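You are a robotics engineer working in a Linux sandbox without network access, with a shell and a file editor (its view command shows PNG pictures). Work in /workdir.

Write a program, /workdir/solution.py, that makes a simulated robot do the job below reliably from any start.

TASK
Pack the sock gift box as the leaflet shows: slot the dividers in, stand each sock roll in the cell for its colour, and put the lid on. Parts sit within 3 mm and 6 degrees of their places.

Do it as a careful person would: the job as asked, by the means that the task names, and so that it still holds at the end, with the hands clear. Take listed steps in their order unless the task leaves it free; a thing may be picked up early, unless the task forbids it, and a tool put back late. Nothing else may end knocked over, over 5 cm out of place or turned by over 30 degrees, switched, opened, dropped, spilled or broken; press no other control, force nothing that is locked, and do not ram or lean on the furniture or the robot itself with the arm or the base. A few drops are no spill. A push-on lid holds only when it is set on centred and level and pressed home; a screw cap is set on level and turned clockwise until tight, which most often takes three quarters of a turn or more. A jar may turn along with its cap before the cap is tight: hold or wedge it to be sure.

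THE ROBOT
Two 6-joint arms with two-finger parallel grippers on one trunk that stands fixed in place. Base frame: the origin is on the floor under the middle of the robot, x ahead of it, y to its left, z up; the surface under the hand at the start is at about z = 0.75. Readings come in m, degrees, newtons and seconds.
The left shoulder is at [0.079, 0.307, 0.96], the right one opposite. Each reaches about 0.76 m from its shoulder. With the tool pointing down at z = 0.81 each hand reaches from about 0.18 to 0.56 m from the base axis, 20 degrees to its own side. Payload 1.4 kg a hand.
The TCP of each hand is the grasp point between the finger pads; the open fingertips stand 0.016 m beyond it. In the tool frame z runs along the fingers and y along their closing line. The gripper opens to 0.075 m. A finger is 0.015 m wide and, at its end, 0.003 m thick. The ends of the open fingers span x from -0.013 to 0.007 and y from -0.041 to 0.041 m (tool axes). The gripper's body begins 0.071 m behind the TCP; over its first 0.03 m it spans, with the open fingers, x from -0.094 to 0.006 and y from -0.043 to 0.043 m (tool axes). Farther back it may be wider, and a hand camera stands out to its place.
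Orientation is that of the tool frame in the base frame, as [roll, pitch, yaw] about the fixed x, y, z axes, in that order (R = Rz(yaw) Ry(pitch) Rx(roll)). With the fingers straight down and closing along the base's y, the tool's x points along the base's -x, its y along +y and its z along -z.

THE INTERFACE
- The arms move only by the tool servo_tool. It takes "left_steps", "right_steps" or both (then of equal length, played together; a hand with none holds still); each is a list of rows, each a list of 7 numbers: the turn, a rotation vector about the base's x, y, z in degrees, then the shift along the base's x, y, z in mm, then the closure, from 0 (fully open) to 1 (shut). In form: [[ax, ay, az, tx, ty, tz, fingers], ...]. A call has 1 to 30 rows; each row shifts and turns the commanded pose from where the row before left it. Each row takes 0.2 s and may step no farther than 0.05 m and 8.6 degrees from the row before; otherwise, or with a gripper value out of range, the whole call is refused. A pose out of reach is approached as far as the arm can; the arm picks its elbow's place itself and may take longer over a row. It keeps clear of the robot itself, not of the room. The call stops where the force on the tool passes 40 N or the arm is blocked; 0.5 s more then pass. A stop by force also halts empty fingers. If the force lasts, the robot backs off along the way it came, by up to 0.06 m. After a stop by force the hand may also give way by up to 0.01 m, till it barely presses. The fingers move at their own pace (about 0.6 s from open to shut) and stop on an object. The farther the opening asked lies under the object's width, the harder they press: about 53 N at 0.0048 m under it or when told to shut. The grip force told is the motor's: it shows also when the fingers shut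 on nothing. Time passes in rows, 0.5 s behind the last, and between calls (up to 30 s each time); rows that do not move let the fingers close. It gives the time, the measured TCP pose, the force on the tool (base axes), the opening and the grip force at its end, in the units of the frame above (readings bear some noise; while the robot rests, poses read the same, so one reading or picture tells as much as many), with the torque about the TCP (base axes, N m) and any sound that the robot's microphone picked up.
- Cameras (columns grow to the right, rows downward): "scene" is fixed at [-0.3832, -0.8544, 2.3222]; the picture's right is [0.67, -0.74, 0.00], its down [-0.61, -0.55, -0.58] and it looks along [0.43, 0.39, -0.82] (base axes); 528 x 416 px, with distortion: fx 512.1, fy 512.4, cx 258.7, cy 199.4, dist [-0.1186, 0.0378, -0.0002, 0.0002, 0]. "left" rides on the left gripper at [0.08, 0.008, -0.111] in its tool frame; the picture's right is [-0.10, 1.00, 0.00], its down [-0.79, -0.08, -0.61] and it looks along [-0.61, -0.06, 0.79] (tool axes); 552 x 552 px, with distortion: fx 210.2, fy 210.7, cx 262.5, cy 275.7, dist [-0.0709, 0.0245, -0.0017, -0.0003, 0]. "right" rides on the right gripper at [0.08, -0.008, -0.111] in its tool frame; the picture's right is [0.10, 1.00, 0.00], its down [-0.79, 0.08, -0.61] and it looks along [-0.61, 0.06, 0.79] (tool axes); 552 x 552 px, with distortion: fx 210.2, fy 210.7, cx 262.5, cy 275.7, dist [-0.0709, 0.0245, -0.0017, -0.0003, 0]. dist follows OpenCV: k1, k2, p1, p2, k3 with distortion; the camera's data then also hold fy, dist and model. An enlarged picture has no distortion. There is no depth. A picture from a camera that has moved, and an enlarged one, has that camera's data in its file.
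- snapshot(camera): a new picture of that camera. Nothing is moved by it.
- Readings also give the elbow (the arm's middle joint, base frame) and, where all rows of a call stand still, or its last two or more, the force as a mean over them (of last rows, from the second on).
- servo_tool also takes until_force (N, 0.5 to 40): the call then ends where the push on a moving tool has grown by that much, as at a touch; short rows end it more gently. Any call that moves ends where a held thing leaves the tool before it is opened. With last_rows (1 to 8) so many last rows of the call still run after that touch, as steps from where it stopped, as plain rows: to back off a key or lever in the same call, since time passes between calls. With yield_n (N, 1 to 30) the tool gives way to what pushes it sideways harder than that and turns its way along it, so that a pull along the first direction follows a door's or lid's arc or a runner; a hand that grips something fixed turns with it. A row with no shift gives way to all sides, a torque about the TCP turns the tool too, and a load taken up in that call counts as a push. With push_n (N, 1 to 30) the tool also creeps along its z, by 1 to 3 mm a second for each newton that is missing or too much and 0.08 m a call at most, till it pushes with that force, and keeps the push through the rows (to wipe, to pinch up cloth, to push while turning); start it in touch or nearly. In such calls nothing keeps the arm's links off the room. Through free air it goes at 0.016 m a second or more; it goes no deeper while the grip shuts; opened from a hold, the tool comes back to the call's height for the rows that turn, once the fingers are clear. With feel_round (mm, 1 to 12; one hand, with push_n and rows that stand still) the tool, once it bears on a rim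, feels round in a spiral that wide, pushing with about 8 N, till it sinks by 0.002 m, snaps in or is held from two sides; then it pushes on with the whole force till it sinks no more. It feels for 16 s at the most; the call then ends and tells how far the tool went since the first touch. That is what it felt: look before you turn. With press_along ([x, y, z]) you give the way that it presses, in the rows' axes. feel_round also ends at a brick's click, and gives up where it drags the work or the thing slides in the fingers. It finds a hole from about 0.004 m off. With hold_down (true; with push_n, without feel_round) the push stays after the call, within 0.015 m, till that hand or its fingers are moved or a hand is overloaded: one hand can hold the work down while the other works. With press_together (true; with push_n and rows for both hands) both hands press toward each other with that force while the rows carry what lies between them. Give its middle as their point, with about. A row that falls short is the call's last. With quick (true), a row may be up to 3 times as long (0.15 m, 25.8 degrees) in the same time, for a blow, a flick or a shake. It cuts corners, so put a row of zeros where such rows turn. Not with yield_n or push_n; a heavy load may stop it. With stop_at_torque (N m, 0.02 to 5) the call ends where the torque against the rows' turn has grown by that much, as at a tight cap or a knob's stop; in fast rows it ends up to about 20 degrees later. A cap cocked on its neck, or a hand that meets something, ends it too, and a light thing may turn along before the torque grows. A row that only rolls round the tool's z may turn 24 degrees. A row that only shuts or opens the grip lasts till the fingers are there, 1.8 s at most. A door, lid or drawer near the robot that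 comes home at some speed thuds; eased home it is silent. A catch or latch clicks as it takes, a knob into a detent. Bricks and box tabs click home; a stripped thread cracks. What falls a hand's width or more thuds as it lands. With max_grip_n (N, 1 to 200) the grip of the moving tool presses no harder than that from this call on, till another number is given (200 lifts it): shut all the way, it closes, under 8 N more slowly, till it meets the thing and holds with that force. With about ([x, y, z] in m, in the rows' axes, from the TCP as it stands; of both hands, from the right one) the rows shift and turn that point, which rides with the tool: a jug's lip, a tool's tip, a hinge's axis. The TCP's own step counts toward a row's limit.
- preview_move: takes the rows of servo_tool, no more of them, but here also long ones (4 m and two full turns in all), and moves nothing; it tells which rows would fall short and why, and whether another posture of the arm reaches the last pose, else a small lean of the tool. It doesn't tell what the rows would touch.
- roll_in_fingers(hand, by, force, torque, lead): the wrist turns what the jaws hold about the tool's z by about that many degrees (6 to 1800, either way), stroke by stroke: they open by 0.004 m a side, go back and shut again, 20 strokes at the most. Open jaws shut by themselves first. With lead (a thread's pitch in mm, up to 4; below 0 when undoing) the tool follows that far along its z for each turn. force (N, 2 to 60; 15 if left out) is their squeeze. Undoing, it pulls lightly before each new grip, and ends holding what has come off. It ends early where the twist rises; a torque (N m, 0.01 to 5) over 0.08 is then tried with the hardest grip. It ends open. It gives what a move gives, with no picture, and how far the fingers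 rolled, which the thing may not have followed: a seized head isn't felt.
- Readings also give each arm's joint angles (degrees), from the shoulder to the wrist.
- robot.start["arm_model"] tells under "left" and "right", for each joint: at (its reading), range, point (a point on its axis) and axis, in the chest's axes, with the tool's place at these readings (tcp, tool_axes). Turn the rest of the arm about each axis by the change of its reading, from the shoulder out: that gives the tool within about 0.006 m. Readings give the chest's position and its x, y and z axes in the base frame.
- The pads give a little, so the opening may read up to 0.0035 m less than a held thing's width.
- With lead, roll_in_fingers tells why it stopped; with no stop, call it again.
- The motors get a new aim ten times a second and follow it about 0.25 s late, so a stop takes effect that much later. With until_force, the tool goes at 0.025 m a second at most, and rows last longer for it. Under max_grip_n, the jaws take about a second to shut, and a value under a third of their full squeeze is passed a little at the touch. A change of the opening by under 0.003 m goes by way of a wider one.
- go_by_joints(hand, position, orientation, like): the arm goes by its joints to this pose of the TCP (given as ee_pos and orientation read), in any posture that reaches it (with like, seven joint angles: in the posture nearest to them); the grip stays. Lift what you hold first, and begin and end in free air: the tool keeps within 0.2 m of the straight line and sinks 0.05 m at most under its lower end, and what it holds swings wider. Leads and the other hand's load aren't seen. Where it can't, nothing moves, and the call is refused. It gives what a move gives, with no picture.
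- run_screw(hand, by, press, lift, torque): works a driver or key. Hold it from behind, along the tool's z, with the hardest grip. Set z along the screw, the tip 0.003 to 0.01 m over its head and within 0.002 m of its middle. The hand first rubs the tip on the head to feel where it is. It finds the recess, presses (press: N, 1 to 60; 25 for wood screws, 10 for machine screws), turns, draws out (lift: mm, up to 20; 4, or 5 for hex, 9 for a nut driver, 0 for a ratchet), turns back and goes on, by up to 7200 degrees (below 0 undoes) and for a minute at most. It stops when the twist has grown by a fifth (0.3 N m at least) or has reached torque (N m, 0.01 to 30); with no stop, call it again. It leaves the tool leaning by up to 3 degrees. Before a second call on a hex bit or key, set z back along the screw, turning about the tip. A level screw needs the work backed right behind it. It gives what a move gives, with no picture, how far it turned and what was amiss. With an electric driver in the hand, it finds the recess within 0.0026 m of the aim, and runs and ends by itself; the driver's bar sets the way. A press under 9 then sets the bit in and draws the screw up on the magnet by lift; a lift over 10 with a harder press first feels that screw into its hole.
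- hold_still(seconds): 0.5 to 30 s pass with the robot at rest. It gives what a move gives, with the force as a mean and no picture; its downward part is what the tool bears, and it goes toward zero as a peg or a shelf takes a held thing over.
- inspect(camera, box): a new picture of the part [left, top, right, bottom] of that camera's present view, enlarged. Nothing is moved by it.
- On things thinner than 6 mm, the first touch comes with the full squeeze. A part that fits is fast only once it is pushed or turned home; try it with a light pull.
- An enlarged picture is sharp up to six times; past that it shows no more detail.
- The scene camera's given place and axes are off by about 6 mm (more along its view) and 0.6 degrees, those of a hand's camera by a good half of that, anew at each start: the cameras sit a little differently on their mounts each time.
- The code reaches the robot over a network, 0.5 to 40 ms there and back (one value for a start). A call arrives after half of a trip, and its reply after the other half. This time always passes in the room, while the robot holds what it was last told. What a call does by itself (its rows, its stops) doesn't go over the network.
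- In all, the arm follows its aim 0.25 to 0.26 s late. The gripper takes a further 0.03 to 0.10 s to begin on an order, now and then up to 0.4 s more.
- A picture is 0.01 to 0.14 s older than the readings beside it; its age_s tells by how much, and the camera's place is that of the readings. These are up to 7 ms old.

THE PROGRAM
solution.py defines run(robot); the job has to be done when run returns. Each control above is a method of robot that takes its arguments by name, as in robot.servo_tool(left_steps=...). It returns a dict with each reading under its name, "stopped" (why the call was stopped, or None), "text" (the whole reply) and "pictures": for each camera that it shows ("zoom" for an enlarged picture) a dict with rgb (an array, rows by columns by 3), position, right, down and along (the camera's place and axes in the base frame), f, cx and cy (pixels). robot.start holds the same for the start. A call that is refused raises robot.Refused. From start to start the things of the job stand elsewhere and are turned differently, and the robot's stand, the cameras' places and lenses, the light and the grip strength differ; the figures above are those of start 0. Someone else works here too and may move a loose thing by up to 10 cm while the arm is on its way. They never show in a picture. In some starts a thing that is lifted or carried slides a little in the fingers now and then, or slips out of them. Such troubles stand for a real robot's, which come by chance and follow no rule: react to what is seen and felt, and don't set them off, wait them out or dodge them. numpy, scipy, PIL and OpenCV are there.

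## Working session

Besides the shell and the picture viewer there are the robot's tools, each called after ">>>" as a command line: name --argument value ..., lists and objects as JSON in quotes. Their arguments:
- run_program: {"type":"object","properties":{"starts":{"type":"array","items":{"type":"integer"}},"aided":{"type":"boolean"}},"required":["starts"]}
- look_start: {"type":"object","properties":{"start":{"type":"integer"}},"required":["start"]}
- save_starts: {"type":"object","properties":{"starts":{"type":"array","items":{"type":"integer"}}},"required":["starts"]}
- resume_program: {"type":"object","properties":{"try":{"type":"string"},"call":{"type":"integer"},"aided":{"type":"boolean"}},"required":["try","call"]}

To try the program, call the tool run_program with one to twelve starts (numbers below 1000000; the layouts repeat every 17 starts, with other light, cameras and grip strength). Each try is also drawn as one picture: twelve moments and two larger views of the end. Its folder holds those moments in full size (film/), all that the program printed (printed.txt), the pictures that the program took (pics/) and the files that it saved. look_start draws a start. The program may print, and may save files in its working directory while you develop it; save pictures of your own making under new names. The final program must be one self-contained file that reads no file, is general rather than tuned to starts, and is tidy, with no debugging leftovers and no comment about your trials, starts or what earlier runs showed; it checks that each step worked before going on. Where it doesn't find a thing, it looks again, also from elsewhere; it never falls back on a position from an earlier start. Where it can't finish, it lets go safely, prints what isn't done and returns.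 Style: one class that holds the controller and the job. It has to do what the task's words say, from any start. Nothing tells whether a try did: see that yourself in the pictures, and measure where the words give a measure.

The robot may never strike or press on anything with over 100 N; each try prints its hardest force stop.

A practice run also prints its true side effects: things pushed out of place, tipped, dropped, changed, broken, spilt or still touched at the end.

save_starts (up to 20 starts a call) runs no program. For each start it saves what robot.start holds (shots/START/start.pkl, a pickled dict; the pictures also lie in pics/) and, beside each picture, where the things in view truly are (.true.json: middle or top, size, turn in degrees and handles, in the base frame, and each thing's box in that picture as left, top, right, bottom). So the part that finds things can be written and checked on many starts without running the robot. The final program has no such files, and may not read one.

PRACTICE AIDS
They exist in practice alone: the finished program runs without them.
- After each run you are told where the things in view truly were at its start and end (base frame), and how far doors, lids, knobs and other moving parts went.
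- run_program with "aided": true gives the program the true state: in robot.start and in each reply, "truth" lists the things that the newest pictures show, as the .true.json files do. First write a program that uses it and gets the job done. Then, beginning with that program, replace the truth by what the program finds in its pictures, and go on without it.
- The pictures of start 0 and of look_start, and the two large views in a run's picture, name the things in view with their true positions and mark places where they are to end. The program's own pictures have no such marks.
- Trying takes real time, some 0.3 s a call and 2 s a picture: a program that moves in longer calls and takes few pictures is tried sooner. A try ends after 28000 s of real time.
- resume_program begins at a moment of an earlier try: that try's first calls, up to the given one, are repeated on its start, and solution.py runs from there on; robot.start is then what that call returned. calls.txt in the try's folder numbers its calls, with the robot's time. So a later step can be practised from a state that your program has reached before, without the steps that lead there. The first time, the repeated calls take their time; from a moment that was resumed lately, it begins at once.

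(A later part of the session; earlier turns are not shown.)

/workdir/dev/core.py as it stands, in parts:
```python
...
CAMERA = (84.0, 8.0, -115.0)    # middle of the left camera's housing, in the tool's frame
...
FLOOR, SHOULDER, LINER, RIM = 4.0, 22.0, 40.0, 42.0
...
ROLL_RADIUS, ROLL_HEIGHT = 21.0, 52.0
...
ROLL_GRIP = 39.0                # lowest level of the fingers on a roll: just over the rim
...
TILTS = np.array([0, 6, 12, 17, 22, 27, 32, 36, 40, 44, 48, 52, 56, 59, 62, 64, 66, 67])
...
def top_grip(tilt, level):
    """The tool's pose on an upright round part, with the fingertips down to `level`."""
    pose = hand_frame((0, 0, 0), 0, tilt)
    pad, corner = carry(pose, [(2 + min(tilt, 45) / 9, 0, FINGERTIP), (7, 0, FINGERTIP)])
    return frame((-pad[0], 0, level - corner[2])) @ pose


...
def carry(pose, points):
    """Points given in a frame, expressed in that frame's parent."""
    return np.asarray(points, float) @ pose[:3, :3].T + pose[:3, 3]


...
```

```bash
cd /workdir; cat dev/src/3_motion.py dev/src/4_sight.py
```

```text
class GiftBoxPacker:
    """The controller of both arms and the packing job."""

    def __init__(self, robot):
        self.robot = robot
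        self.state = robot.start
        self.arms = {side: self.new_arm(side) for side in ("left", "right")}
        self.left, self.right = self.arms["left"], self.arms["right"]
        self.box = None
        # The doubt about the left and the right joints' errors and the box's x, y and heading.
        self.doubt = np.diag(np.square([2.0, 2.0, 2.0, 2.5, 2.0, 2.5] * 2 + [200, 200, 60]))
        self.dividers_in = []
        self.loose_dividers = []
        self.cells = [Record(colour=colour, place=upright((x * 1.005, y * 1.005, FLOOR)))
                      for row, x in zip(PATTERN, grid_lines(3)[::-1])
                      for colour, y in zip(row, grid_lines(4)[::-1])]
        self.rolls = []
        self.free_spots = []
        self.lid = None

    # ------------------------------------------------------------- the arms

    def new_arm(self, side):
        reading = self.reading(side)
        camera = self.camera_pose(self.robot.start["pictures"][side])
        return Record(side=side, command=reading, width=JAW, mount=inverse(reading) @ camera,
                      errors=np.zeros(6), sighted=False, load=None, taken_at=None)

    def reading(self, side):
        pose = frame(np.array(self.state[side + "_ee_pos"]) * 1000)
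        angles = self.state[side + "_orientation"]
        pose[:3, :3] = Rotation.from_euler("xyz", angles, degrees=True).as_matrix()
        return pose

    def other(self, arm):
        return self.left if arm is self.right else self.right

    def opening(self, arm):
        return 1000 * self.state[arm.side + "_opening"]

    def tool(self, arm):
        """Where the tool truly is: its reading, corrected by the joints' learnt errors."""
        return self.with_errors(arm.side, self.reading(arm.side), arm.errors)

    @staticmethod
    def with_errors(side, pose, errors):
        joints = joint_angles(side, pose)
        return pose @ inverse(tool_pose(side, joints)) @ tool_pose(side, joints + errors)

    @staticmethod
    def slack(arm, *poses):
        """How far the joints stay from their limits, and the camera from the arm's base, in these poses."""
        joints = np.array([joint_angles(arm.side, pose) for pose in poses])
        read = joints - arm.errors
        folded = min(length((pose @ arm.mount)[:3, 3] - arm_base(arm.side)) for pose in poses)
        return min(np.delete(read - JOINT_LOW, 2, axis=1).min(), (JOINT_HIGH - read).min(),
                   min(stretch_left(arm.side, pose) for pose in poses) / 2.5, (folded - 98) / 3)

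    def drive(self, arm, commands, stride=30.0, rest=1, **options):
        """Pass through commanded poses in as few calls as can be. False if a call was stopped."""
        closure = float(np.clip(1 - arm.width / JAW, 0, 1))
        rows = []
        for command in commands:
            command = drawn_in(arm.side, command, 1.5)
            change = difference(arm.command, command)
            count = int(max(length(change[:3]) / stride, length(change[3:]) / 8.0)) + 1
            rows += [[*(np.roll(change, 3) / count).tolist(), closure]] * count
            arm.command = command
        rows += [[0.0] * 6 + [closure]] * rest
        for first in range(0, len(rows), 30):
            steps = {arm.side + "_steps": rows[first:first + 30]}
            self.state = self.robot.servo_tool(**steps, **options)
            if self.state["stopped"] or "out of reach" in self.state["text"]:
                arm.command = self.reading(arm.side)
                return False
        return True

    def play(self, arm, goals, **options):
        """Pass through true tool poses."""
        return self.drive(arm, [self.with_errors(arm.side, goal, -arm.errors) for goal in goals], **options)

    def nudge(self, arm, change, **options):
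        return self.drive(arm, [moved(arm.command, np.asarray(change, float))], **options)

    def steer(self, arm, miss, step):
        """One step against a miss. The command creeps on until it overcomes the joints' friction."""
        change = 0.8 * miss
        change[2] = np.clip(miss[2], -step, step)
        return self.nudge(arm, change, stride=12.0)

    def lift(self, arm, height, stride=10.0):
        """Rise straight up; the command leads by what the joints' friction takes."""
        lag = self.reading(arm.side)[2, 3] - arm.command[2, 3]
        return self.nudge(arm, (0, 0, height + lag + 4, 0, 0, 0), stride=stride)

    def bears(self, arm, force=3.0):
        """Whether the tool, or what it holds, rests on something."""
        lag = self.reading(arm.side)[2, 3] - arm.command[2, 3]
        return lag > 9 + 1.5 * force or lag > 2 and self.state[arm.side + "_force"][2] > force

    def settle(self, arm, goal, within=0.7, step=12.0):
        """Steer to a pose by the readings. False if the tool comes to bear on something first."""
        for _ in range(5 + int(abs(goal[2, 3] - self.tool(arm)[2, 3]) / step)):
            miss = difference(self.tool(arm), goal)
            if max(length(miss[:2]), abs(miss[2]) / 2, length(miss[3:])) < within:
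                break
            if not self.steer(arm, miss, step) or self.bears(arm):
                return False
        return True

    def lower(self, arm, goal):
        """Go straight down to a pose, and on until the tool stalls. How far above the pose that is."""
        stall, miss = 0.0, difference(self.tool(arm), goal)
        for _ in range(40):
            if stall > 4.5 or miss[2] > 8 or self.bears(arm):
                break
            self.steer(arm, np.r_[miss[:2], -3.5, miss[3:]], 3.5)
            before, miss = miss, difference(self.tool(arm), goal)
            stall = max(0.0, stall + 3.1 - (miss[2] - before[2]))
        return -miss[2]

    def wiggle(self, arm, radius):
        """Circle, so that what has caught on a chamfer slides down it. How far the tool sank."""
        before = self.tool(arm)[2, 3]
        angles = np.radians(np.arange(0, 900, 60))
        circle = radius * np.c_[round_about(angles)[0], np.outer(np.sin(1.5 * angles), (0, 0, 0.3))]
        self.drive(arm, [*(moved(arm.command, change) for change in circle), arm.command])
        return before - self.tool(arm)[2, 3]

    def slide_home(self, arm, goal):
        """Lower the held part to a tool pose, easing it over what it catches on. How far short it ends."""
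        height = self.lower(arm, goal)
        while height > 6 and (self.wiggle(arm, 2.5) > 3.5 or self.wiggle(arm, 4) > 2.5):
            eased = self.tool(arm)[2, 3] - goal[2, 3]
            self.note("caught", height, eased)
            height = self.lower(arm, goal)
            if height > eased - 4:
                break
        self.note("home", height)
        return height

    def press(self, arm, force):
        """Lean straight down on what the tool rests on: each soft joint is wound up by its share."""
        rest = self.reading(arm.side)
        levers = np.degrees([self.with_errors(arm.side, rest, unit)[2, 3] - rest[2, 3] for unit in np.eye(6)])
        self.drive(arm, [self.with_errors(arm.side, rest, -force * levers * JOINT_GIVE)], stride=8.0)
        self.note("pressed", difference(rest, self.reading(arm.side)), self.state[arm.side + "_force"])
        self.drive(arm, [self.reading(arm.side)], stride=12.0)

    def within_reach(self, arm, pose):
        """The pose, with the tool leaned outward or inward as far as the arm's joints ask."""
        outward = upright((0, 0, 0), bearing(arm.side, pose[:, 3]))[:3, :3] @ (0, -1, 0)
        for lean in sorted(range(-30, 31, 2), key=abs):
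            leaned = moved(pose, np.r_[0, 0, 0, lean * outward])
            if self.slack(arm, leaned) > 4:
                return leaned
        return pose

    def swing_path(self, arm, goal, height):
        """A way that rises to `height` above the table and swings about the arm's base to over the goal."""
        ends = [raised(pose, max(0.0, TABLE + height - pose[2, 3])) for pose in (self.tool(arm), goal)]
        swings = [bearing(arm.side, pose[:, 3]) for pose in ends]
        outward = [inverse(upright(arm_base(arm.side), swing)) @ pose for swing, pose in zip(swings, ends)]
        leans = [inverse(upright(pose[:3, 3], heading_of(pose))) @ pose for pose in outward]
        first, last = (np.r_[swing, pose[:3, 3], heading_of(pose)] for swing, pose in zip(swings, outward))
        change = difference(*ends)
        count = int(max(length(change[:3]) / 38, length(change[3:]) / 7.5, abs(last[4] - first[4]) / 12)) + 1
        path = []
        for share in np.arange(count + 1) / count:
            swing, *at, heading = first + share * (last - first)
            path.append(upright(arm_base(arm.side), swing) @ upright(at, heading)
                        @ moved(leans[0], share * difference(*leans)))
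        return [self.within_reach(arm, pose) for pose in path]

    def travel(self, arm, goal, height=CARRY):
        for _ in range(3):
            rest = 2 if stretch_left(arm.side, goal) > 40 else 5
            arrived = self.play(arm, [*self.swing_path(arm, goal, height), goal], stride=46.0, rest=rest)
            arm.command[2, 3] = max(arm.command[2, 3], self.reading(arm.side)[2, 3] - 5)
            if arrived or length(difference(self.tool(arm), goal)) < 20:
                return
            height += 30 * bool(self.state["stopped"])
            goal = self.within_reach(arm, goal)
        raise RuntimeError(f"the {arm.side} arm can't get to where it has to")

    def set_jaws(self, arm, width, force=200):
        rest = 1 + int(abs(width - self.opening(arm)) / 25) + 4 * (width == 0)
        arm.width = width
        self.drive(arm, [], rest=rest, max_grip_n=force)

    def grasp(self, arm, widths, force):
        """Shut the jaws on a part and lift it a little. Whether they hold something of these widths."""
        arm.taken_at, wide = self.tool(arm), arm.width
        self.set_jaws(arm, widths[1] + 2)
        self.set_jaws(arm, 0, force)
        if not widths[0] < self.opening(arm) < widths[1]:
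            self.set_jaws(arm, wide)
        self.lift(arm, 22, stride=8.0)
        return widths[0] < self.opening(arm) < widths[1]

    def let_go(self, arm, width, rise):
        """Ease the push, open the jaws and rise."""
        if self.reading(arm.side)[2, 3] - arm.command[2, 3] > 4:
            self.drive(arm, [self.reading(arm.side)], rest=0)
        self.set_jaws(arm, width)
        arm.load = None
        self.lift(arm, rise)

    def lookout(self, arm, x, y, height, tilt=0.0, heading=None):
        """The nearest reachable pose to one with the tool over (x, y)."""
        at = np.array([x, y, TABLE + height])
        heading = bearing(arm.side, at) if heading is None else heading
        outward = upright(at, bearing(arm.side, at))
        for shift, lean in sorted(product(range(-300, 151, 10), range(0, 41, 4)),
                                  key=lambda choice: abs(choice[0]) + 2.5 * abs(choice[1] - tilt)):
            pose = hand_frame(carry(outward, (shift, 0, 0)), heading, lean)
            if self.slack(arm, pose) > 6:
                break
        return pose

    def park(self, arm):
        """Move an arm out to its own side, clear of the other arm and the work."""
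        at = (250, 1.7 * arm_base(arm.side)[1], TABLE + 200)
        if length(self.tool(arm)[:3, 3] - at) > 30:
            self.travel(arm, hand_frame(at, 0, 0))

    # ----------------------------------------------------------- the cameras

    @staticmethod
    def camera_pose(picture):
        pose = frame(np.array(picture["position"]) * 1000)
        axes = np.array([picture["right"], picture["down"], picture["along"]]).T
        pose[:3, :3] = Rotation.from_matrix(axes).as_matrix()
        return pose

    def look(self, arm, points, margin=18):
        """An enlarged picture around these points, by an arm's camera or (None) the scene camera."""
        camera = arm.side if arm else "scene"
        lens = self.robot.start["pictures"][camera]
        pose = self.tool(arm) @ arm.mount if arm else self.camera_pose(lens)
        seen = carry(inverse(pose), points)
        flat = np.clip(seen[:, :2] / np.maximum(seen[:, 2:], 10), -1.6, 1.6)
        square = (flat ** 2).sum(axis=1, keepdims=True)
        k1, k2 = lens.get("dist", (0, 0))[:2]
        pixels = flat * (1 + k1 * square + k2 * square ** 2) * lens["f"] + (lens["cx"], lens["cy"])
        size = np.array(lens["rgb"].shape[1::-1])
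        low = np.clip(pixels.min(axis=0) - margin, 0, size - 60)
        high = np.clip(pixels.max(axis=0) + margin, low + 60, size)
        reply = self.robot.inspect(camera=camera, box=[int(v) for v in (*low, *high)])
        picture = reply["pictures"]["zoom"]
        rgb = cv2.GaussianBlur(np.asarray(picture["rgb"], np.float32), (0, 0), 0.6)
        usable = np.zeros(rgb.shape[:2], np.uint8)
        usable[3:-3, 3:-3] = 1
        view = Record(rgb=rgb, usable=usable, pose=pose, focal=picture["f"],
                      centre=np.array([picture["cx"], picture["cy"]]))
        if arm:
            view = masked(view, [carry(self.tool(arm), part) for part in self.hand_solids(arm)])
        return view

    def hand_solids(self, arm):
        """The fingers and the gripper's body, a little enlarged, in the tool's frame."""
        half = self.opening(arm) / 2
        sections = (((9, -5, 18, 5), (9, -35, -12, 9)), ((9, -35, -12, 9), (9, -96, -52, 28)))
        solids = [[(x, s * (half + y), z) for front, back, z, thick in section
                   for x in (front, back) for y in (-1.5, thick)]
                  for section in sections for s in (-1, 1)]
        return solids + [list(product((9, -96), (-half - 40, half + 40), (-52, -140)))]

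    def calibrate_mount(self, arm):
        """Find where the camera sits on the hand from the open fingers in its picture."""
        self.set_jaws(arm, JAW)
        tool = self.tool(arm)
        model = partial(finger_edges, opening=self.opening(arm))
        view = self.look(arm, carry(tool, model(None)[:, :3]), margin=14)
        view.usable[3:-3, 3:-3] = 1
        image = 60 * np.log(view.rgb.max(axis=2).clip(0, 120) + 20)
        _, normal, _ = trace(view, tool, model(None))
        shifts = np.array(list(product(np.arange(-12.0, 12.1), repeat=3)))
        pixels = project(view, carry(tool, model(None)[:, :3] + shifts[:, None]))
        contrast = sample(image, pixels + 2.5 * normal) - sample(image, pixels - 2.5 * normal)
        start = tool @ frame(shifts[contrast.clip(0, 30).sum(axis=1).argmax()])
        fingers = fit(view, image, model, tool, (4, 4, 4, 0.2, 0.2, 0.2), (5, 3, 2.5), start=start)
        if fingers.support < 0.75:
            return False
        arm.mount = inverse(fingers.pose) @ view.pose
        return True

    def watch(self, arm, x, y, distance=300.0):
        """Take the camera to where it has a place on the table in clear view beside the fingers."""
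        self.park(self.other(arm))
        for tilt in range(5, 61, 5):
            aim = hand_frame((x, y, TABLE + 30), bearing(arm.side, (x, y)) / 2, tilt)
            pose = aim @ frame((0.16 * distance - 80, 0, 111 - distance))
            if self.slack(arm, pose) > 6:
                break
        arm.width = 0
        self.travel(arm, pose)

    def surveys(self, arm, about, closely=False):
        """Views of an arm's half of the table from one place after another, the nearest to `about` first."""
        side = np.sign(arm_base(arm.side)[1])
        stops = sorted(product((450, 600, 300), side * np.array([420, 130])),
                       key=lambda stop: length(np.subtract(stop, about[:2])))
        parts = list(product(((-85, 8), (-8, 85)), ((-125, -37), (-53, 35)))) if closely else [((-85, 85), (-125, 35))]
        for distance, (x, y) in product((310, 240), stops):
            self.watch(arm, x, y, distance)
            for across, down in parts:
                yield self.look(arm, carry(self.tool(arm) @ arm.mount, np.c_[across, down, (100, 100)]), 0)

    # --------------------------------------------------------------- the box

    def fit_box(self, view, start, spread, reaches=(6, 4, 3, 2)):
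        """Fit the box, with what is in it, to a view."""
        tops = [carry(start @ roll.cell.place, roll_solid(RIM - FLOOR - 2, 3.0))
                for roll in self.rolls if roll.cell]
        model = partial(box_edges, dividers=self.dividers_in)
        return fit(masked(view, tops), white_on_blue(view), model, start, spread, reaches)

    def spot_box(self, view, guess, spread, span, turns):
        """The box's fit in a view, within `span` of a guess; None if it isn't there."""
        image = white_on_blue(view)
        if span > 20:
            starts = [fit(view, image, box_outline, pose, spread, (16, 12, 8, 5)).pose for _, pose in
                      search(view, image, box_outline, guess, span, turns, 3.0, blur=1.3, keep=4)]
        else:
            model = partial(box_edges, dividers=self.dividers_in)
            starts = [guess, self.fit_box(view, guess, spread, (16, 12, 8)).pose,
                      search(view, image, model, guess, span, turns, 1.0, blur=1.2)[0][1]]
        best = max((self.fit_box(view, start, spread) for start in starts), key=weight_of)
        for _ in range(3):
            if best.support < 0.93:
                best = max(best, *(self.fit_box(view, best.pose @ frame(s * 4 * unit), spread, (9, 6, 4, 3, 2))
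                                   for unit, s in product(np.eye(3), (-1, 1))), key=weight_of)
        self.note("box", offset(guess, best.pose), best.support, best.count, best.doubt)
        needed = 24 if length(offset(guess, best.pose)) < 7 else 55
        return best if best.support > 0.6 and best.count > needed else None

    def look_at_box(self, arm, box, beyond):
        view = self.look(arm, carry(box, block(np.add(BOX_RIM, beyond), SHOULDER, RIM)), margin=10)
        return masked(view, [carry(self.tool(arm), arm.load)] if arm.load is not None else [])

    def sight_box(self, arm):
        """Look at the box from where the hand is. Its pose as this arm has to aim for it, or None."""
        spread = (8, 8, 4, 1.5, 1.5, 3) if arm.sighted else (15, 15, 10, 4, 4, 5)
        for span, turns in ((12, (-2, 0, 2)), (130, range(-32, 33, 4)))[not arm.sighted:]:
            found = self.spot_box(self.look_at_box(arm, self.box, span / 2), self.box, spread, span, turns)
            if found is not None:
                seen = inverse(self.tool(arm)) @ found.pose
                self.learn(arm, found.pose, found.doubt)
                return self.tool(arm) @ seen
        return None

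    def track_box(self, arm, box):
        """The box's pose after a small step of the hand; None if it has been moved meanwhile."""
        found = self.spot_box(self.look_at_box(arm, box, 4), box, (4, 4, 3, 1, 1, 1.5), 6, (0,))
        return None if found is None or length(offset(box, found.pose)[:2]) > 6 else found.pose

    def learn(self, arm, seen, blur):
        """Update the joints' errors and the box's place: the box stands level on the table."""
        joints = joint_angles(arm.side, self.tool(arm))
        grasp = inverse(tool_pose(arm.side, joints)) @ seen
        first = 0 if arm is self.left else 6
        slopes = np.zeros((6, 15))
        slopes[(0, 1, 5), (12, 13, 14)] = -1
        for k, unit in enumerate(np.eye(6)):
            slopes[:, first + k] = difference(seen, tool_pose(arm.side, joints + 0.1 * unit) @ grasp) / 0.1
        miss = difference(seen, self.box)
        strayed = length(miss[:2]) + 2 * abs(miss[5]) > (10 if arm.sighted else 60)
        doubt = self.doubt + np.diag(np.square([0.06] * 12 + ([200, 200, 60] if strayed else [1, 1, 0.4])))
        noise = np.diag(np.square((2, 2, 1.5, 0.4, 0.4, 0.7)) + np.square(blur))
        gain = doubt @ slopes.T @ np.linalg.inv(slopes @ doubt @ slopes.T + noise)
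        left, right, (x, y, turn) = np.split(gain @ miss, (6, 12))
        self.left.errors, self.right.errors = self.left.errors + left, self.right.errors + right
        self.box = moved(self.box, np.array([x, y, 0, 0, 0, turn]))
        self.doubt = doubt - gain @ slopes @ doubt
        arm.sighted = True

    def view_box(self, arm, height=CARRY + 10, back=0.0, turn=0.0, tilt=8.0):
        """Go over the box and look at it; if it isn't there, search the table for it."""
        self.park(self.other(arm))
        for _ in range(3):
            ahead = bearing(arm.side, self.box[:, 3])
            x, y, _ = carry(upright(self.box[:3, 3], ahead), (-back, 0, 0))
            self.travel(arm, self.lookout(arm, x, y, height, tilt, ahead + turn))
            box = self.sight_box(arm)
            if box is not None:
                return box
            if arm.load is None:
                self.find_box()
            height += 25
        raise RuntimeError("the box can't be seen")

    def find_box(self):
        known = self.box is not None
        for view in self.surveys(self.right, self.box[:, 3] if known else (450, 0)):
            guess = upright((450, np.clip(view.pose[1, 3], -200, 200), TABLE),
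                            heading_of(self.box) if known else 0)
            found = self.spot_box(view, guess, (15, 15, 10, 4, 4, 5), 330, range(-88, 89, 4))
            if found is not None:
                self.box = upright((*found.pose[:2, 3], TABLE), heading_of(found.pose))
                self.doubt[12:, 12:] += np.diag(np.square((200, 200, 60)))
                return
        raise RuntimeError("the box wasn't found")

    def calibrate(self, arm):
        """Learn an arm's camera mount and joint errors from several views of the box."""
        self.park(self.other(arm))
        ahead = bearing(arm.side, self.box[:, 3])
        for back, aside in ((50, 0), (90, 30), (10, -30), (130, 0), (60, 150)):
            x, y, _ = carry(upright(self.box[:3, 3], ahead), (-back, aside, 0))
            self.travel(arm, self.lookout(arm, x, y, 110), 110)
            if self.calibrate_mount(arm):
                break
        else:
            raise RuntimeError(f"the {arm.side} camera can't make out its fingers")
        for stand in ((260, 0, 0, 5), (150, 120, 0, 35), (CARRY, -40, 45, 5)):
            self.view_box(arm, *stand)

    def reach_box(self, arm, aim, height):
        """Travel to a tool pose given in the box's frame, until the box is found where it was expected."""
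        for _ in range(6):
            self.travel(arm, self.box @ aim, height)
            box = self.sight_box(arm)
            if box is None:
                self.view_box(arm)
            elif length(offset(box @ aim, self.tool(arm))) < 14:
                return box
        raise RuntimeError("the box doesn't stay in its place")

    def guide(self, arm, box, aim, lined_up, step, track=None):
        """Steer to a tool pose given in the box's frame, with a picture after each step.

        Ends when `lined_up` is content with the miss, told in the box's axes, or when
        the tool bears on something. Gives the box's pose, or None if the box got away.
        """
        for _ in range(14):
            miss = difference(inverse(box) @ self.tool(arm), aim)
            self.note("guide", miss)
            if lined_up(miss) or self.bears(arm):
                break
            self.steer(arm, difference(self.tool(arm), raised(box @ aim, -np.clip(miss[2], 0, 2.5))), step)
            box = (track or self.track_box)(arm, box)
            if box is None:
                break
        return box
```

```bash
cd /workdir; cat dev/src/2_picture.py dev/src/2b_rollsight.py dev/src/9_run.py; cat dev/wrap.py dev/build.sh
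```

```text
# ---------------------------------------------------------------- pictures

def project(view, points):
    seen = carry(inverse(view.pose), points)
    return view.focal * seen[..., :2] / np.maximum(seen[..., 2:], 5.0) + view.centre


def eye_in(view, pose):
    return carry(inverse(pose), view.pose[:3, 3])


def masked(view, solids):
    """The view without the pixels that these convex solids cover."""
    usable = view.usable.copy()
    for corners in solids:
        if carry(inverse(view.pose), corners)[:, 2].max() > 15:
            pixels = np.clip(project(view, corners), -9000, 9000).astype(np.int32)
            cv2.fillConvexPoly(usable, cv2.convexHull(pixels), 0)
    return Record(**{**vars(view), "usable": usable})


def sample(image, pixels, order=1):
    return map_coordinates(image, [pixels[..., 1], pixels[..., 0]], order=order, mode="nearest")


def whiteness(view):
    return view.rgb.min(axis=2)


def blueness(view):
    return 3 * (view.rgb[..., 2] - view.rgb[..., 0]).clip(0)


def white_on_blue(view):
    return whiteness(view) - blueness(view) / 3


def trace(view, pose, edges):
    """A model's pixels, their normals toward the bright side, and which of them are in sight."""
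    pixels = project(view, carry(pose, edges[:, :3]))
    along = project(view, carry(pose, edges[:, :3] + 0.1 * edges[:, 3:6])) - pixels
    bright = project(view, carry(pose, edges[:, :3] + 0.1 * edges[:, 6:9])) - pixels
    normal = along[:, ::-1] * (-1, 1) / (length(along)[:, None] + 1e-12)
    normal *= np.sign((bright * normal).sum(axis=1))[:, None]
    return pixels, normal, sample(view.usable, pixels, order=0) > 0


def nearest_steps(image, pixels, normal, reach):
    """Where the image rises along each normal, and whether it clearly does."""
    steps = np.arange(-reach - 1, reach + 1.01, 0.5)
    line = pixels[:, None] + steps[:, None] * normal[:, None]
    beside = (normal[:, ::-1] * (-1.2, 1.2))[:, None]
    profile = sum(sample(image, line + k * beside) for k in (-1, 0, 1)) / 3
    slope = profile[:, 2:] - profile[:, :-2]
    before, here, after = slope[:, :-2], slope[:, 1:-1], slope[:, 2:]
    steps = steps[2:-2]
    merit = here * (here >= before) * (here > after) * np.exp(-(steps / reach) ** 2)
    best = np.arange(len(pixels)), merit.argmax(axis=1)
    curve = np.minimum(before[best] - 2 * here[best] + after[best], -1e-6)
    shift = steps[best[1]] + np.clip(0.25 * (before[best] - after[best]) / curve, -0.5, 0.5)
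    return pixels + shift[:, None] * normal, merit[best] > 3.5


def fit(view, image, model, prior, spread, reaches=(6, 4, 3, 2), start=None):
    """Fit a part's pose to the picture's edges.

    `spread` tells how far the pose may be from `prior`, as shifts and turns in
    the part's own axes. The result tells what share of the edges in sight were
    found (support), how many (count), and the pose's remaining doubt.
    """
    pose = prior if start is None else start
    stiffness = np.diag(1.0 / np.square(spread))
    for reach in reaches:
        edges = model(eye_in(view, pose))
        pixels, normal, visible = trace(view, pose, edges)
        if visible.sum() < 8:
            return Record(pose=pose, support=0.0, count=0, doubt=np.array(spread, float))
        points, normal = edges[visible, :3], normal[visible]
        target, found = nearest_steps(image, pixels[visible], normal, reach)
        scale = max(0.6, reach / 4)
        for _ in range(4):
            relative = inverse(view.pose) @ pose
            seen = carry(relative, points)
            flat = seen[:, :2] / seen[:, 2:]
            miss = ((target - view.focal * flat - view.centre) * normal).sum(axis=1)
            pull = np.c_[normal, -(flat * normal).sum(axis=1)] * view.focal / seen[:, 2:]
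            pull = pull @ relative[:3, :3]
            slopes = np.c_[pull, np.radians(np.cross(points, pull))]
            weighted = slopes.T * found / (2 * (scale ** 2 + miss ** 2))
            firmness = weighted @ slopes + stiffness
            step = np.linalg.solve(firmness, weighted @ miss - stiffness @ offset(prior, pose))
            pose = pose @ frame(step[:3], step[3:])
    hits = found & (np.abs(miss) < max(1.0, reach / 2))
    return Record(pose=pose, support=hits.mean(), count=int(hits.sum()),
                  doubt=np.sqrt(np.diag(np.linalg.inv(firmness))))


def weight_of(found):
    return found.count * found.support


def plan_view(view, image, centre, half, cell):
    """The picture as a map of the level plane through `centre`: rows along x, columns along y."""
    x, y = (np.arange(-n, n + 1) * cell for n in half)
    points = np.stack([*np.meshgrid(x, y, indexing="ij"), np.zeros((len(x), len(y)))], axis=-1)
    pixels = project(view, points + centre).astype(np.float32)
    return (cv2.remap(image, pixels, None, cv2.INTER_LINEAR, borderMode=cv2.BORDER_REPLICATE),
            cv2.remap(view.usable, pixels, None, cv2.INTER_NEAREST))


def search(view, image, model, guess, span, turns, cell, blur=0.8, keep=1):
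    """Slide and turn a model over the table around `guess`; the best (score, pose) pairs."""
    eye = view.pose[:3, 3]
    level = carry(guess, model(eye_in(view, guess))[:, :3])[:, 2].max()

    def flatten(points):
        return (eye + (points - eye) * ((level - eye[2]) / (points[:, 2:] - eye[2])))[:, :2]

    templates = []
    for turn in turns:
        pose = moved(guess, np.array([0, 0, 0, 0, 0, turn], float))
        edges = model(eye_in(view, pose))
        spots, along, bright = (flatten(carry(pose, edges[:, :3] + 0.1 * d))
                                for d in (0, edges[:, 3:6], edges[:, 6:9]))
        normal = (along - spots)[:, ::-1] * (-1, 1) / (length(along - spots)[:, None] + 1e-12)
        normal *= np.sign(((bright - spots) * normal).sum(axis=1))[:, None]
        templates.append((pose, np.rint((spots - guess[:2, 3]) / cell).astype(int), normal))
    border = max(np.abs(spots).max() for _, spots, _ in templates)
    nx, ny = np.ceil(np.broadcast_to(span, 2) / cell).astype(int)
    flat, usable = plan_view(view, image, np.r_[guess[:2, 3], level], (nx + border, ny + border), cell)
    slope = np.array(np.gradient(cv2.GaussianBlur(flat, (0, 0), blur)))
    slope *= usable / (np.hypot(*slope) + 6 / blur)
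    best = np.full((2 * nx + 1, 2 * ny + 1), -1.0, np.float32)
    which = np.zeros(best.shape, int)
    for k, (_, spots, normal) in enumerate(templates):
        score = np.zeros_like(best)
        for (i, j), (a, b) in zip(spots + border, (normal / len(normal)).tolist()):
            window = slope[:, i:i + 2 * nx + 1, j:j + 2 * ny + 1]
            score += a * window[0] + b * window[1]
        which[score > best] = k
        best = np.maximum(best, score)
    peaks = np.argwhere(best == maximum_filter(best, size=int(24 / cell)))
    peaks = peaks[np.argsort(-best[tuple(peaks.T)])[:keep]]
    return [(float(best[i, j]), frame(((i - nx) * cell, (j - ny) * cell, 0)) @ templates[which[i, j]][0])
            for i, j in peaks]


def tone(view):
    """An image in which a roll's line is dark and its band is bright, whatever its colour."""
    return 60 * np.log(view.rgb.mean(axis=2) + view.rgb.min(axis=2) + 20)


def spiral_match(flat, cell):
    """How well a roll's line matches at each place of a map; the phase is the roll's heading."""
    dark = cv2.GaussianBlur(flat, (0, 0), 1.5 / cell) - cv2.GaussianBlur(flat, (0, 0), 0.6 / cell)
    x, y = np.mgrid[-int(16 / cell):int(16 / cell) + 1, -int(16 / cell):int(16 / cell) + 1] * cell
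    radius = np.hypot(x, y)
    disc = ((radius > 1.5) & (radius < 16)) / (np.pi * (16 / cell) ** 2)
    phase = np.arctan2(y, x) - 2 * np.pi * (radius - SPIRAL_START) / SPIRAL_PITCH
    real, imaginary = (cv2.filter2D(dark, -1, disc * wave(phase)) for wave in (np.cos, np.sin))
    return (real + 1j * imaginary) * np.sqrt(2 / (cv2.filter2D(dark ** 2, -1, disc).clip(0) + 0.02))


def spiral_peaks(view, image, about, span):
    """Where a roll's line shows, for feet within `span` of a place and level with it: (score, pose) pairs."""
    grid = about + np.array(list(product(*[np.linspace(-span, span, 41)] * 2, (ROLL_HEIGHT,))))
    grid = grid[sample(view.usable, project(view, grid), order=0) > 0]
    if not len(grid):
        return []
    cell, centre = 0.7, (grid.max(axis=0) + grid.min(axis=0)) / 2
    half = ((np.ptp(grid, axis=0)[:2] / 2 + 18) / cell).astype(int)
    flat, usable = plan_view(view, image, centre, half, cell)
    match = spiral_match(flat, cell) * usable
    score = np.abs(match)
    return [(score[i, j], upright(centre + np.r_[((i, j) - half) * cell, -ROLL_HEIGHT], np.angle(match[i, j], True)))
            for i, j in np.argwhere((score > 0.42) & (score == maximum_filter(score, size=int(44 / cell))))]


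def colour_of(view, pose):
    """A roll's colour, taken where its rounded edge faces the eye and so has no sheen."""
    eye = eye_in(view, pose)
    outward, _ = round_about(np.arctan2(eye[1], eye[0]) + np.linspace(-1, 1, 40))
    pixels = project(view, carry(pose, outward * (ROLL_RADIUS - 3) + (0, 0, ROLL_HEIGHT - 2)))
    red, green, blue = np.log([np.median(sample(channel, pixels)) + 5 for channel in np.moveaxis(view.rgb, 2, 0)])
    return min(COLOURS, key=lambda name: length(np.subtract(COLOURS[name], (red - green, blue - green))))


def fit_roll(view, image, model, prior, spread, start=None):
    """Fit a roll's pose; the larger it is in the picture, the softer its edges and the wider the search."""
    scale = max(view.focal / length(eye_in(view, prior) - (0, 0, ROLL_HEIGHT)) / 2.5, 1)
    return fit(view, 2 * np.sqrt(scale) * image, model, prior, spread, (4 * scale, 3 * scale, 3, 2.5), start)


def fit_loose_roll(view, image, guess):
    """The fit of a roll whose top shows where a guess has it. It may be nearer or farther, or lean."""
    spread, top = (14, 14, 7, 4, 4, 40), frame((0, 0, ROLL_HEIGHT))
    best = fit_roll(view, image, spiral_edges, guess, spread)
    if best.support < 0.85:
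        leaning = [best.pose @ top @ frame(turn=(*lean, turn)) @ inverse(top)
                   for lean in ((7, 0), (-7, 0), (0, 7), (0, -7)) for turn in (-30, 30)]
        best = max(best, *(fit_roll(view, image, spiral_edges, guess, spread, start) for start in leaning),
                   key=weight_of)
    ray = eye_in(view, best.pose @ top)
    return max((fit_roll(view, image, roll_edges, guess, spread, best.pose @ frame(share * ray))
                for share in (0, 0.035, -0.035, 0.07, -0.07) if best.support > 0.6), key=weight_of, default=None)


def spot_rolls(view, about, span):
    """The upright rolls whose feet are within `span` of a place and about level with it."""
    image = tone(view)
    step = max(0.1 * (view.pose[2, 3] - about[2] - ROLL_HEIGHT), 3.0)
    levels = step * np.arange(-round(11 / step), round(11 / step) + 1)
    peaks = [peak for level in levels for peak in spiral_peaks(view, image, about + (0, 0, level), span)]
    rolls, untaken = [], view
    for _, guess in sorted(peaks, key=lambda peak: -peak[0]):
        if sample(untaken.usable, project(view, carry(guess, [(0, 0, ROLL_HEIGHT)])), order=0):
            found = fit_loose_roll(view, image, guess)
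            if found is not None:
                rolls.append(Record(pose=found.pose, colour=colour_of(view, found.pose)))
                untaken = masked(untaken, [carry(found.pose, roll_solid(ROLL_HEIGHT - 4))])
    return sorted(rolls, key=lambda roll: length(roll.pose[:2, 3] - about[:2]))


def spot_packed_roll(view, place):
    """The pose of the roll that stands on a cell's floor, from the line on its top; None if it doesn't show."""
    image = tone(view)
    for _, guess in spiral_peaks(view, image, place[:3, 3], 8):
        top = fit_roll(view, image, spiral_edges, facing(place, heading_of(guess)), (14, 14, 0.2, 1, 1, 10), guess)
        if top.support > 0.6 and top.count > 50:
            return top.pose
    return None


def spot_lid(view, guess, spread, span, turns):
    """The lid's pose in a view, within `span` of a guess; None if it isn't there."""
    image = blueness(view)
    starts = [guess] + [pose for _, pose in search(view, image, lid_edges, guess, span, turns, 2.0, 1.2, keep=3)]
    best = max((fit(view, image, lid_edges, start, spread, (12, 8, 6, 4, 3, 2)) for start in starts), key=weight_of)
    return best.pose if best.support > 0.65 and best.count > 50 else None


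    # --------------------------------------------------------------- the job

    def note(self, *words):
        pass

    def pack(self):
        self.find_box()
        self.calibrate(self.right)
        self.calibrate(self.left)
        self.park(self.left)
        for line in grid_lines(2)[::-1]:
            self.slot_divider(LONG, 1, line)
        for line in grid_lines(3)[[1, 2, 0]]:
            self.slot_divider(SHORT, 0, line)
        self.find_lid(self.right)
        self.fill_cells()
        self.close_box()

    def withdraw(self, arm):
        """Set down what a hand still holds where it was taken, and move the hand clear."""
        try:
            if arm.load is not None:
                self.travel(arm, raised(arm.taken_at, 60))
                self.lower(arm, arm.taken_at)
                self.let_go(arm, min(self.opening(arm) + 14, JAW), 50)
            self.park(arm)
        except (RuntimeError, self.robot.Refused) as trouble:
            print(f"The {arm.side} hand could not be withdrawn: {trouble}.")

    def run(self):
        try:
            self.pack()
            print("The gift box is packed and closed.")
        except (RuntimeError, self.robot.Refused) as trouble:
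            print(f"Stopped: {trouble}. Not done: {5 - len(self.dividers_in)} dividers, "
                  f"{len(self.cells) - self.rolls_done()} rolls and the lid.")
        for arm in (self.left, self.right):
            self.withdraw(arm)


def run(robot):
    GiftBoxPacker(robot).run()
"""dev wrapper: logs to log.txt, saves every view (v###.pkl) and the packer's state (s###.pkl) for resume"""
import sys, pickle, traceback, os, numpy as np, cv2, time, types
import core
from core import *
np.set_printoptions(precision=1,suppress=True,linewidth=200)
LOG=None
def log(*a):
    print(*map(fmt,a),file=LOG,flush=True)
def fmt(x): return str(round(float(x),2)) if isinstance(x,(float,np.floating)) else '('+' '.join(map(fmt,x))+')' if isinstance(x,tuple) else str(x)
def short(t): return f"{t['name'].replace(' sock roll','').replace(' divider','')} {[round(c*1000) for c in t['centre']]} y{t['yaw']:.0f} t{t['tilt']}"
class Spy:
    def __init__(s,robot): s.r=robot; s.start=robot.start; s.Refused=robot.Refused; s.n=0; s.seen=set(); s.truth=None; s.clock=0
    def __getattr__(s,name):
        def call(**kw):
            r=getattr(s.r,name)(**kw); s.n+=1
            if name=='servo_tool':
                h='left' if 'left_steps' in kw else 'right'; s.clock=r['clock']; rows=np.array(kw[h+'_steps'])
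                known=('left_','right_','chest','clock','left joints','right joints')
                extra=[l for l in r['text'].split('\n') if not l.startswith(known)]
                log(f'  #{s.n} t{r["clock"]} {h[0]} n{len(rows)} d',rows[:,3:6].sum(0),'at',np.array(r[h+'_ee_pos'])*1000,'F',r[h+'_force'],'op',r[h+'_opening']*1000,'g',r[h+'_grip_force'],*(['STOP',r['stopped']] if r['stopped'] else []),*(['TEXT']+extra if extra else []))
            if r.get('truth'):
                s.truth=r['truth']; new=[short(t) for t in r['truth'] if short(t) not in s.seen]; s.seen|=set(new)
                if new: log(f'  #{s.n} TRUE','; '.join(new))
            return r
        return call
_fit=core.fit; FITS=[]
def fit2(view,image,model,prior,spread,*a,**k):
    r=_fit(view,image,model,prior,spread,*a,**k)
    if hasattr(view,'id'):
        px,_,vis=trace(view,r.pose,model(eye_in(view,r.pose)))
        with open(f'v{view.id:04d}.fits','ab') as f: pickle.dump((getattr(model,'func',model).__name__,px[vis].astype(np.float32),r.support,r.count),f)
    return r
core.fit=fit2
class Dev(core.GiftBoxPacker):
    def note(s,*a): log(f'#{s.robot.n}',*a)
    def look(s,arm,*a,**k):
        v=super().look(arm,*a,**k); v.id=s.robot.n
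        d={**vars(v),'rgb':None,'usable':np.packbits(v.usable),'shape':v.usable.shape,'truth':s.robot.truth,'by':sys._getframe(1).f_code.co_name,'side':arm and arm.side,'self':s.snap()}
        pickle.dump(d,open(f'v{v.id:04d}.pkl','wb')); log(f'  #{v.id} look',d['by'],d['side'],'f',round(v.focal)); return v
    def snap(s): return {k:({a:b for a,b in v.items() if a not in('pictures','text','arm_model')} if k=='state' else v) for k,v in vars(s).items() if k!='robot'}
def traced(name):
    def f(s,*a,**k):
        log(f'#{s.robot.n} >>',name,*[getattr(x,'side',None) or getattr(x,'colour',None) or (x if np.isscalar(x) else '.') for x in a])
        pickle.dump(s.snap(),open(f's{s.robot.n:04d}.pkl','wb'))
        return getattr(core.GiftBoxPacker,name)(s,*a,**k)
    return f
for n in dir(core.GiftBoxPacker):
    if n.split('_')[0] in("carry","seat","push","slot",'find','take','insert','calibrate','fill','put','close','press','check','rescue','reseat','stand'): setattr(Dev,n,traced(n))
def run(robot,body=None,state=None):
    global LOG
    LOG=open('log.txt','w'); t=time.time(); spy=Spy(robot)
    if state:
        d=os.path.dirname(state); spy.start={**pickle.load(open(d+'/start.pkl','rb')),**{k:v for k,v in robot.start.items() if k!='pictures'}}
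    pickle.dump(spy.start,open('start.pkl','wb'))
    p=Dev(spy)
    if state: vars(p).update(pickle.load(open(state,'rb')))
    try: (body or Dev.run)(p)
    except Exception: log(traceback.format_exc()); print(traceback.format_exc()[-300:])
    log('END',spy.n,'calls',spy.clock,'s; real',round(time.time()-t))
cd /workdir/dev; cat $(LC_ALL=C ls src/*.py) > core.py; python3 -m pyflakes core.py 2>/dev/null; python3 -c "import core"
printf 'import sys; sys.path.insert(0,"/workdir/dev")\nfrom wrap import run\n' > ../solution.py; date
```

```bash
cd /workdir/dev; cat > t2.py <<'E'
from core import *
for t in TILTS:
    g=top_grip(t,ROLL_GRIP)
    eye=carry(g,(80,8,-111)); hs=carry(g,CAMERA)
    print(t, 'eye x,z over foot',eye[[0,2]].round(1),' over rim when down',round(eye[2]+FLOOR+3-RIM,1),'housing over roll top', round(hs[2]-18-ROLL_HEIGHT,1))
E
python3 t2.py; cat sc.py; ls ../runs | tail -14; grep -h " move " ../runs/018_start{53,57,64}/log.txt | cut -c1-200
```

```text
0 eye x,z over foot [-78. 166.]  over rim when down 131.0 housing over roll top 100.0
6 eye x,z over foot [-90.2 157.7]  over rim when down 122.7 housing over roll top 91.2
12 eye x,z over foot [-101.4  148. ]  over rim when down 113.0 housing over roll top 81.1
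17 eye x,z over foot [-109.9  139.1]  over rim when down 104.1 housing over roll top 71.8
22 eye x,z over foot [-117.6  129.4]  over rim when down 94.4 housing over roll top 61.6
27 eye x,z over foot [-124.5  119. ]  over rim when down 84.0 housing over roll top 50.8
32 eye x,z over foot [-130.4  108. ]  over rim when down 73.0 housing over roll top 39.3
36 eye x,z over foot [-134.5   98.8]  over rim when down 63.8 housing over roll top 29.7
40 eye x,z over foot [-138.    89.4]  over rim when down 54.4 housing over roll top 19.9
44 eye x,z over foot [-140.8   79.6]  over rim when down 44.6 housing over roll top 9.7
48 eye x,z over foot [-143.2   69.7]  over rim when down 34.7 housing over roll top -0.6
52 eye x,z over foot [-145.    59.7]  over rim when down 24.7 housing over roll top -11.0
56 eye x,z over foot [-146.1   49.5]  over rim when down 14.5 housing over roll top -21.6
59 eye x,z over foot [-146.5   41.8]  over rim when down 6.8 housing over roll top -29.5
62 eye x,z over foot [-146.4   34.2]  over rim when down -0.8 housing over roll top -37.5
64 eye x,z over foot [-146.1   29.1]  over rim when down -5.9 housing over roll top -42.8
66 eye x,z over foot [-145.7   24. ]  over rim when down -11.0 housing over roll top -48.1
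67 eye x,z over foot [-145.4   21.4]  over rim when down -13.6 housing over roll top -50.7
import sys,glob,re,numpy as np
# final true offsets (aided logs) and step counts
for D in sorted(glob.glob(f'/workdir/runs/{sys.argv[1]}*'),key=lambda d:int(d.split('start')[-1].split('_')[0])):
    L=open(D+'/log.txt').read(); c=lambda k:len(re.findall(k,L))
    s=f"{D.split('/')[-1]} takeDiv {c('>> take_divider')} caught {c(' caught ')} push {c('>> push_down')} carry {c('>> carry_roll')} put {c('>> put_roll')} find {c('>> find_rolls')}/{c('>> find_box')} lid {c('>> take_lid')} stops {c('STOP')} text {c('TEXT')} {(re.findall('END.*',L) or [''])[0]}"
    import pickle; V=sorted(glob.glob(D+'/v*.pkl')); T=None
    for f in V[::-1][:150]:
        t=pickle.load(open(f,'rb'))['truth']
        if t and (T is None or len(t)>len(T)) and any(x['name']=='gift box' for x in t): T=t
        if T and len(T)==16: break
    print(s)
    if T:
        b=[x for x in T if x['name']=='gift box'][0]; c0=np.array(b['centre'][:2])*1000; a=np.radians(b['yaw']+90); R=np.array([[np.cos(a),np.sin(a)],[-np.sin(a),np.cos(a)]]); o=[]
        for x in T:
            q=R@(np.array(x['centre'][:2])*1000-c0)
            if 'roll' in x['name'] and abs(q[0])<80 and abs(q[1])<105: q-=np.round((q-(0,25.5))/51)*51+(0,25.5); o.append(f"{x['name'][:4]}({q[0]:.1f},{q[1]:.1f})")
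        print('    yaw',b['yaw'],*o)
017_start47
017_start48
018_start51
018_start52
018_start53
018_start54
018_start55
018_start56
018_start57
018_start58
018_start60
018_start61
018_start64
018_start65
#292 move left red [426.8 290. ] to yellow [ 448.5 -124.7] tilt 27 -1.56 -47.55 3.7
#335 move right red [ 447.9 -123.7] to red [ 549.9 -176. ] tilt 22 24.44 14.21 3.69
#381 move left green [581.3 250.6] to green [ 551.1 -125. ] tilt 44 -5.41 -40.87 3.05
#417 move left blue [581.3 318.2] to blue [ 498.9 -175.5] tilt 44 2.0 -47.29 3.09
#459 move left yellow [495.4 322.6] to yellow [550.5 -72.7] tilt 36 2.97 -47.23 3.25
#499 move left pink [584.2 182.6] to pink [ 447.2 -174.1] tilt 36 -12.63 -50.76 3.24
#537 move left grey [439.3 115.1] to grey [ 498.8 -123.8] tilt 36 -25.99 -44.0 3.12
#569 move left pink [512.9 117.1] to pink [551.2 -21.8] tilt 32 -22.0 -43.23 3.23
#574 move left pink [556.3 140.6] to pink [551.2 -21.8] tilt 32 -17.81 -43.23 3.28
#611 move left grey [741.   71.5] to grey [500.1 -72.1] tilt 62 -18.55 -40.21 2.17
#617 move left yellow [444.4 426.9] to yellow [ 448.3 -122.8] tilt 27 18.27 -47.44 3.45
#662 move left blue [511.2 252.3] to blue [500.3 -21.6] tilt 22 -6.03 -36.15 3.92
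#691 move left green [511.6 185. ] to green [448.7 -72.2] tilt 22 -14.29 -53.76 3.72
#744 move left red [563.7 391.3] to red [449.1 -21.6] tilt 32 10.27 -49.57 3.16
#784 move left grey [758.1  61.7] to grey [500.4 -73. ] tilt 64 -18.85 -90.26 -1.76
#292 move left red [423.8 265.3] to green [ 433.8 -131.4] tilt 27 -5.45 -49.09 3.7
#325 move right red [ 433.5 -131.1] to red [ 534.9 -234.7] tilt 22 24.33 7.83 3.7
#374 move left blue [479.8 337.8] to blue [ 483.8 -234.8] tilt 56 5.14 -41.6 2.46
#431 move right green [496.4 130.4] to green [ 535.6 -184.7] tilt 36 44.6 48.63 2.53
#468 move left pink [565.  266.7] to pink [ 432.6 -234.8] tilt 44 -3.77 -55.14 3.07
#502 move left yellow [401.8 369. ] to yellow [ 536.8 -133.8] tilt 44 11.41 -42.3 2.98
#552 move right grey [369.4   4.8] to grey [ 485.  -184.3] tilt 17 44.57 37.24 2.93
#594 move left pink [580.2 395.4] to pink [537.3 -82.7] tilt 36 10.39 -48.72 3.21
#629 move left yellow [424.1 129.4] to yellow [ 433.4 -183.7] tilt 40 -25.11 -52.33 2.97
#659 move left grey [568.1  60.7] to grey [ 485.4 -133.9] tilt 36 -25.22 -45.56 3.12
#692 move left blue [496.  198.1] to blue [486.7 -82.3] tilt 36 -13.15 -41.86 3.28
#727 move left green [499.4 271.2] to green [ 434.4 -133.1] tilt 32 -3.75 -49.16 3.55
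#760 move left red [724.   27.2] to red [435.7 -81.8] tilt 62 -22.34 -45.47 2.12
#270 move right red [418.  198.2] to red [ 532.2 -232.7] tilt 36 54.3 8.11 2.76
#310 move left blue [555.5 266.8] to blue [ 481. -234.] tilt 56 -3.83 -29.75 2.37
#356 move left green [556.7 197.8] to green [ 428.5 -131.1] tilt 27 -11.63 -49.47 3.34
#393 move right pink [490.5  64.4] to pink [ 429.2 -234.5] tilt 27 40.24 10.06 3.3
#432 move right grey [417.2  61.8] to grey [ 480. -184.] tilt 22 45.37 50.44 3.08
#461 move right yellow [426.5 132.9] to yellow [ 531.8 -133.2] tilt 27 49.75 19.47 3.18
#501 move left yellow [577.  371.2] to yellow [ 430.2 -184.5] tilt 40 7.84 -52.62 2.88
#531 move left pink [477.5 335.7] to pink [531.4 -81.4] tilt 36 4.89 -38.98 3.3
#582 move left grey [561.7  64.3] to grey [ 480.4 -133. ] tilt 40 -25.16 -35.84 2.56
#617 move left blue [364.2 367. ] to blue [479.9 -81.7] tilt 27 12.43 -42.27 3.49
#652 move left red [486.3 248.7] to red [428.5 -82.7] tilt 27 -6.87 -46.08 3.6
#684 move left green [729.3  11.8] to None [495.1  58.7] tilt 64 -23.3 -29.02 1.28
#711 move right green [495.1  58.7] to green [ 532.3 -183.6] tilt 27 39.5 48.84 2.78
```

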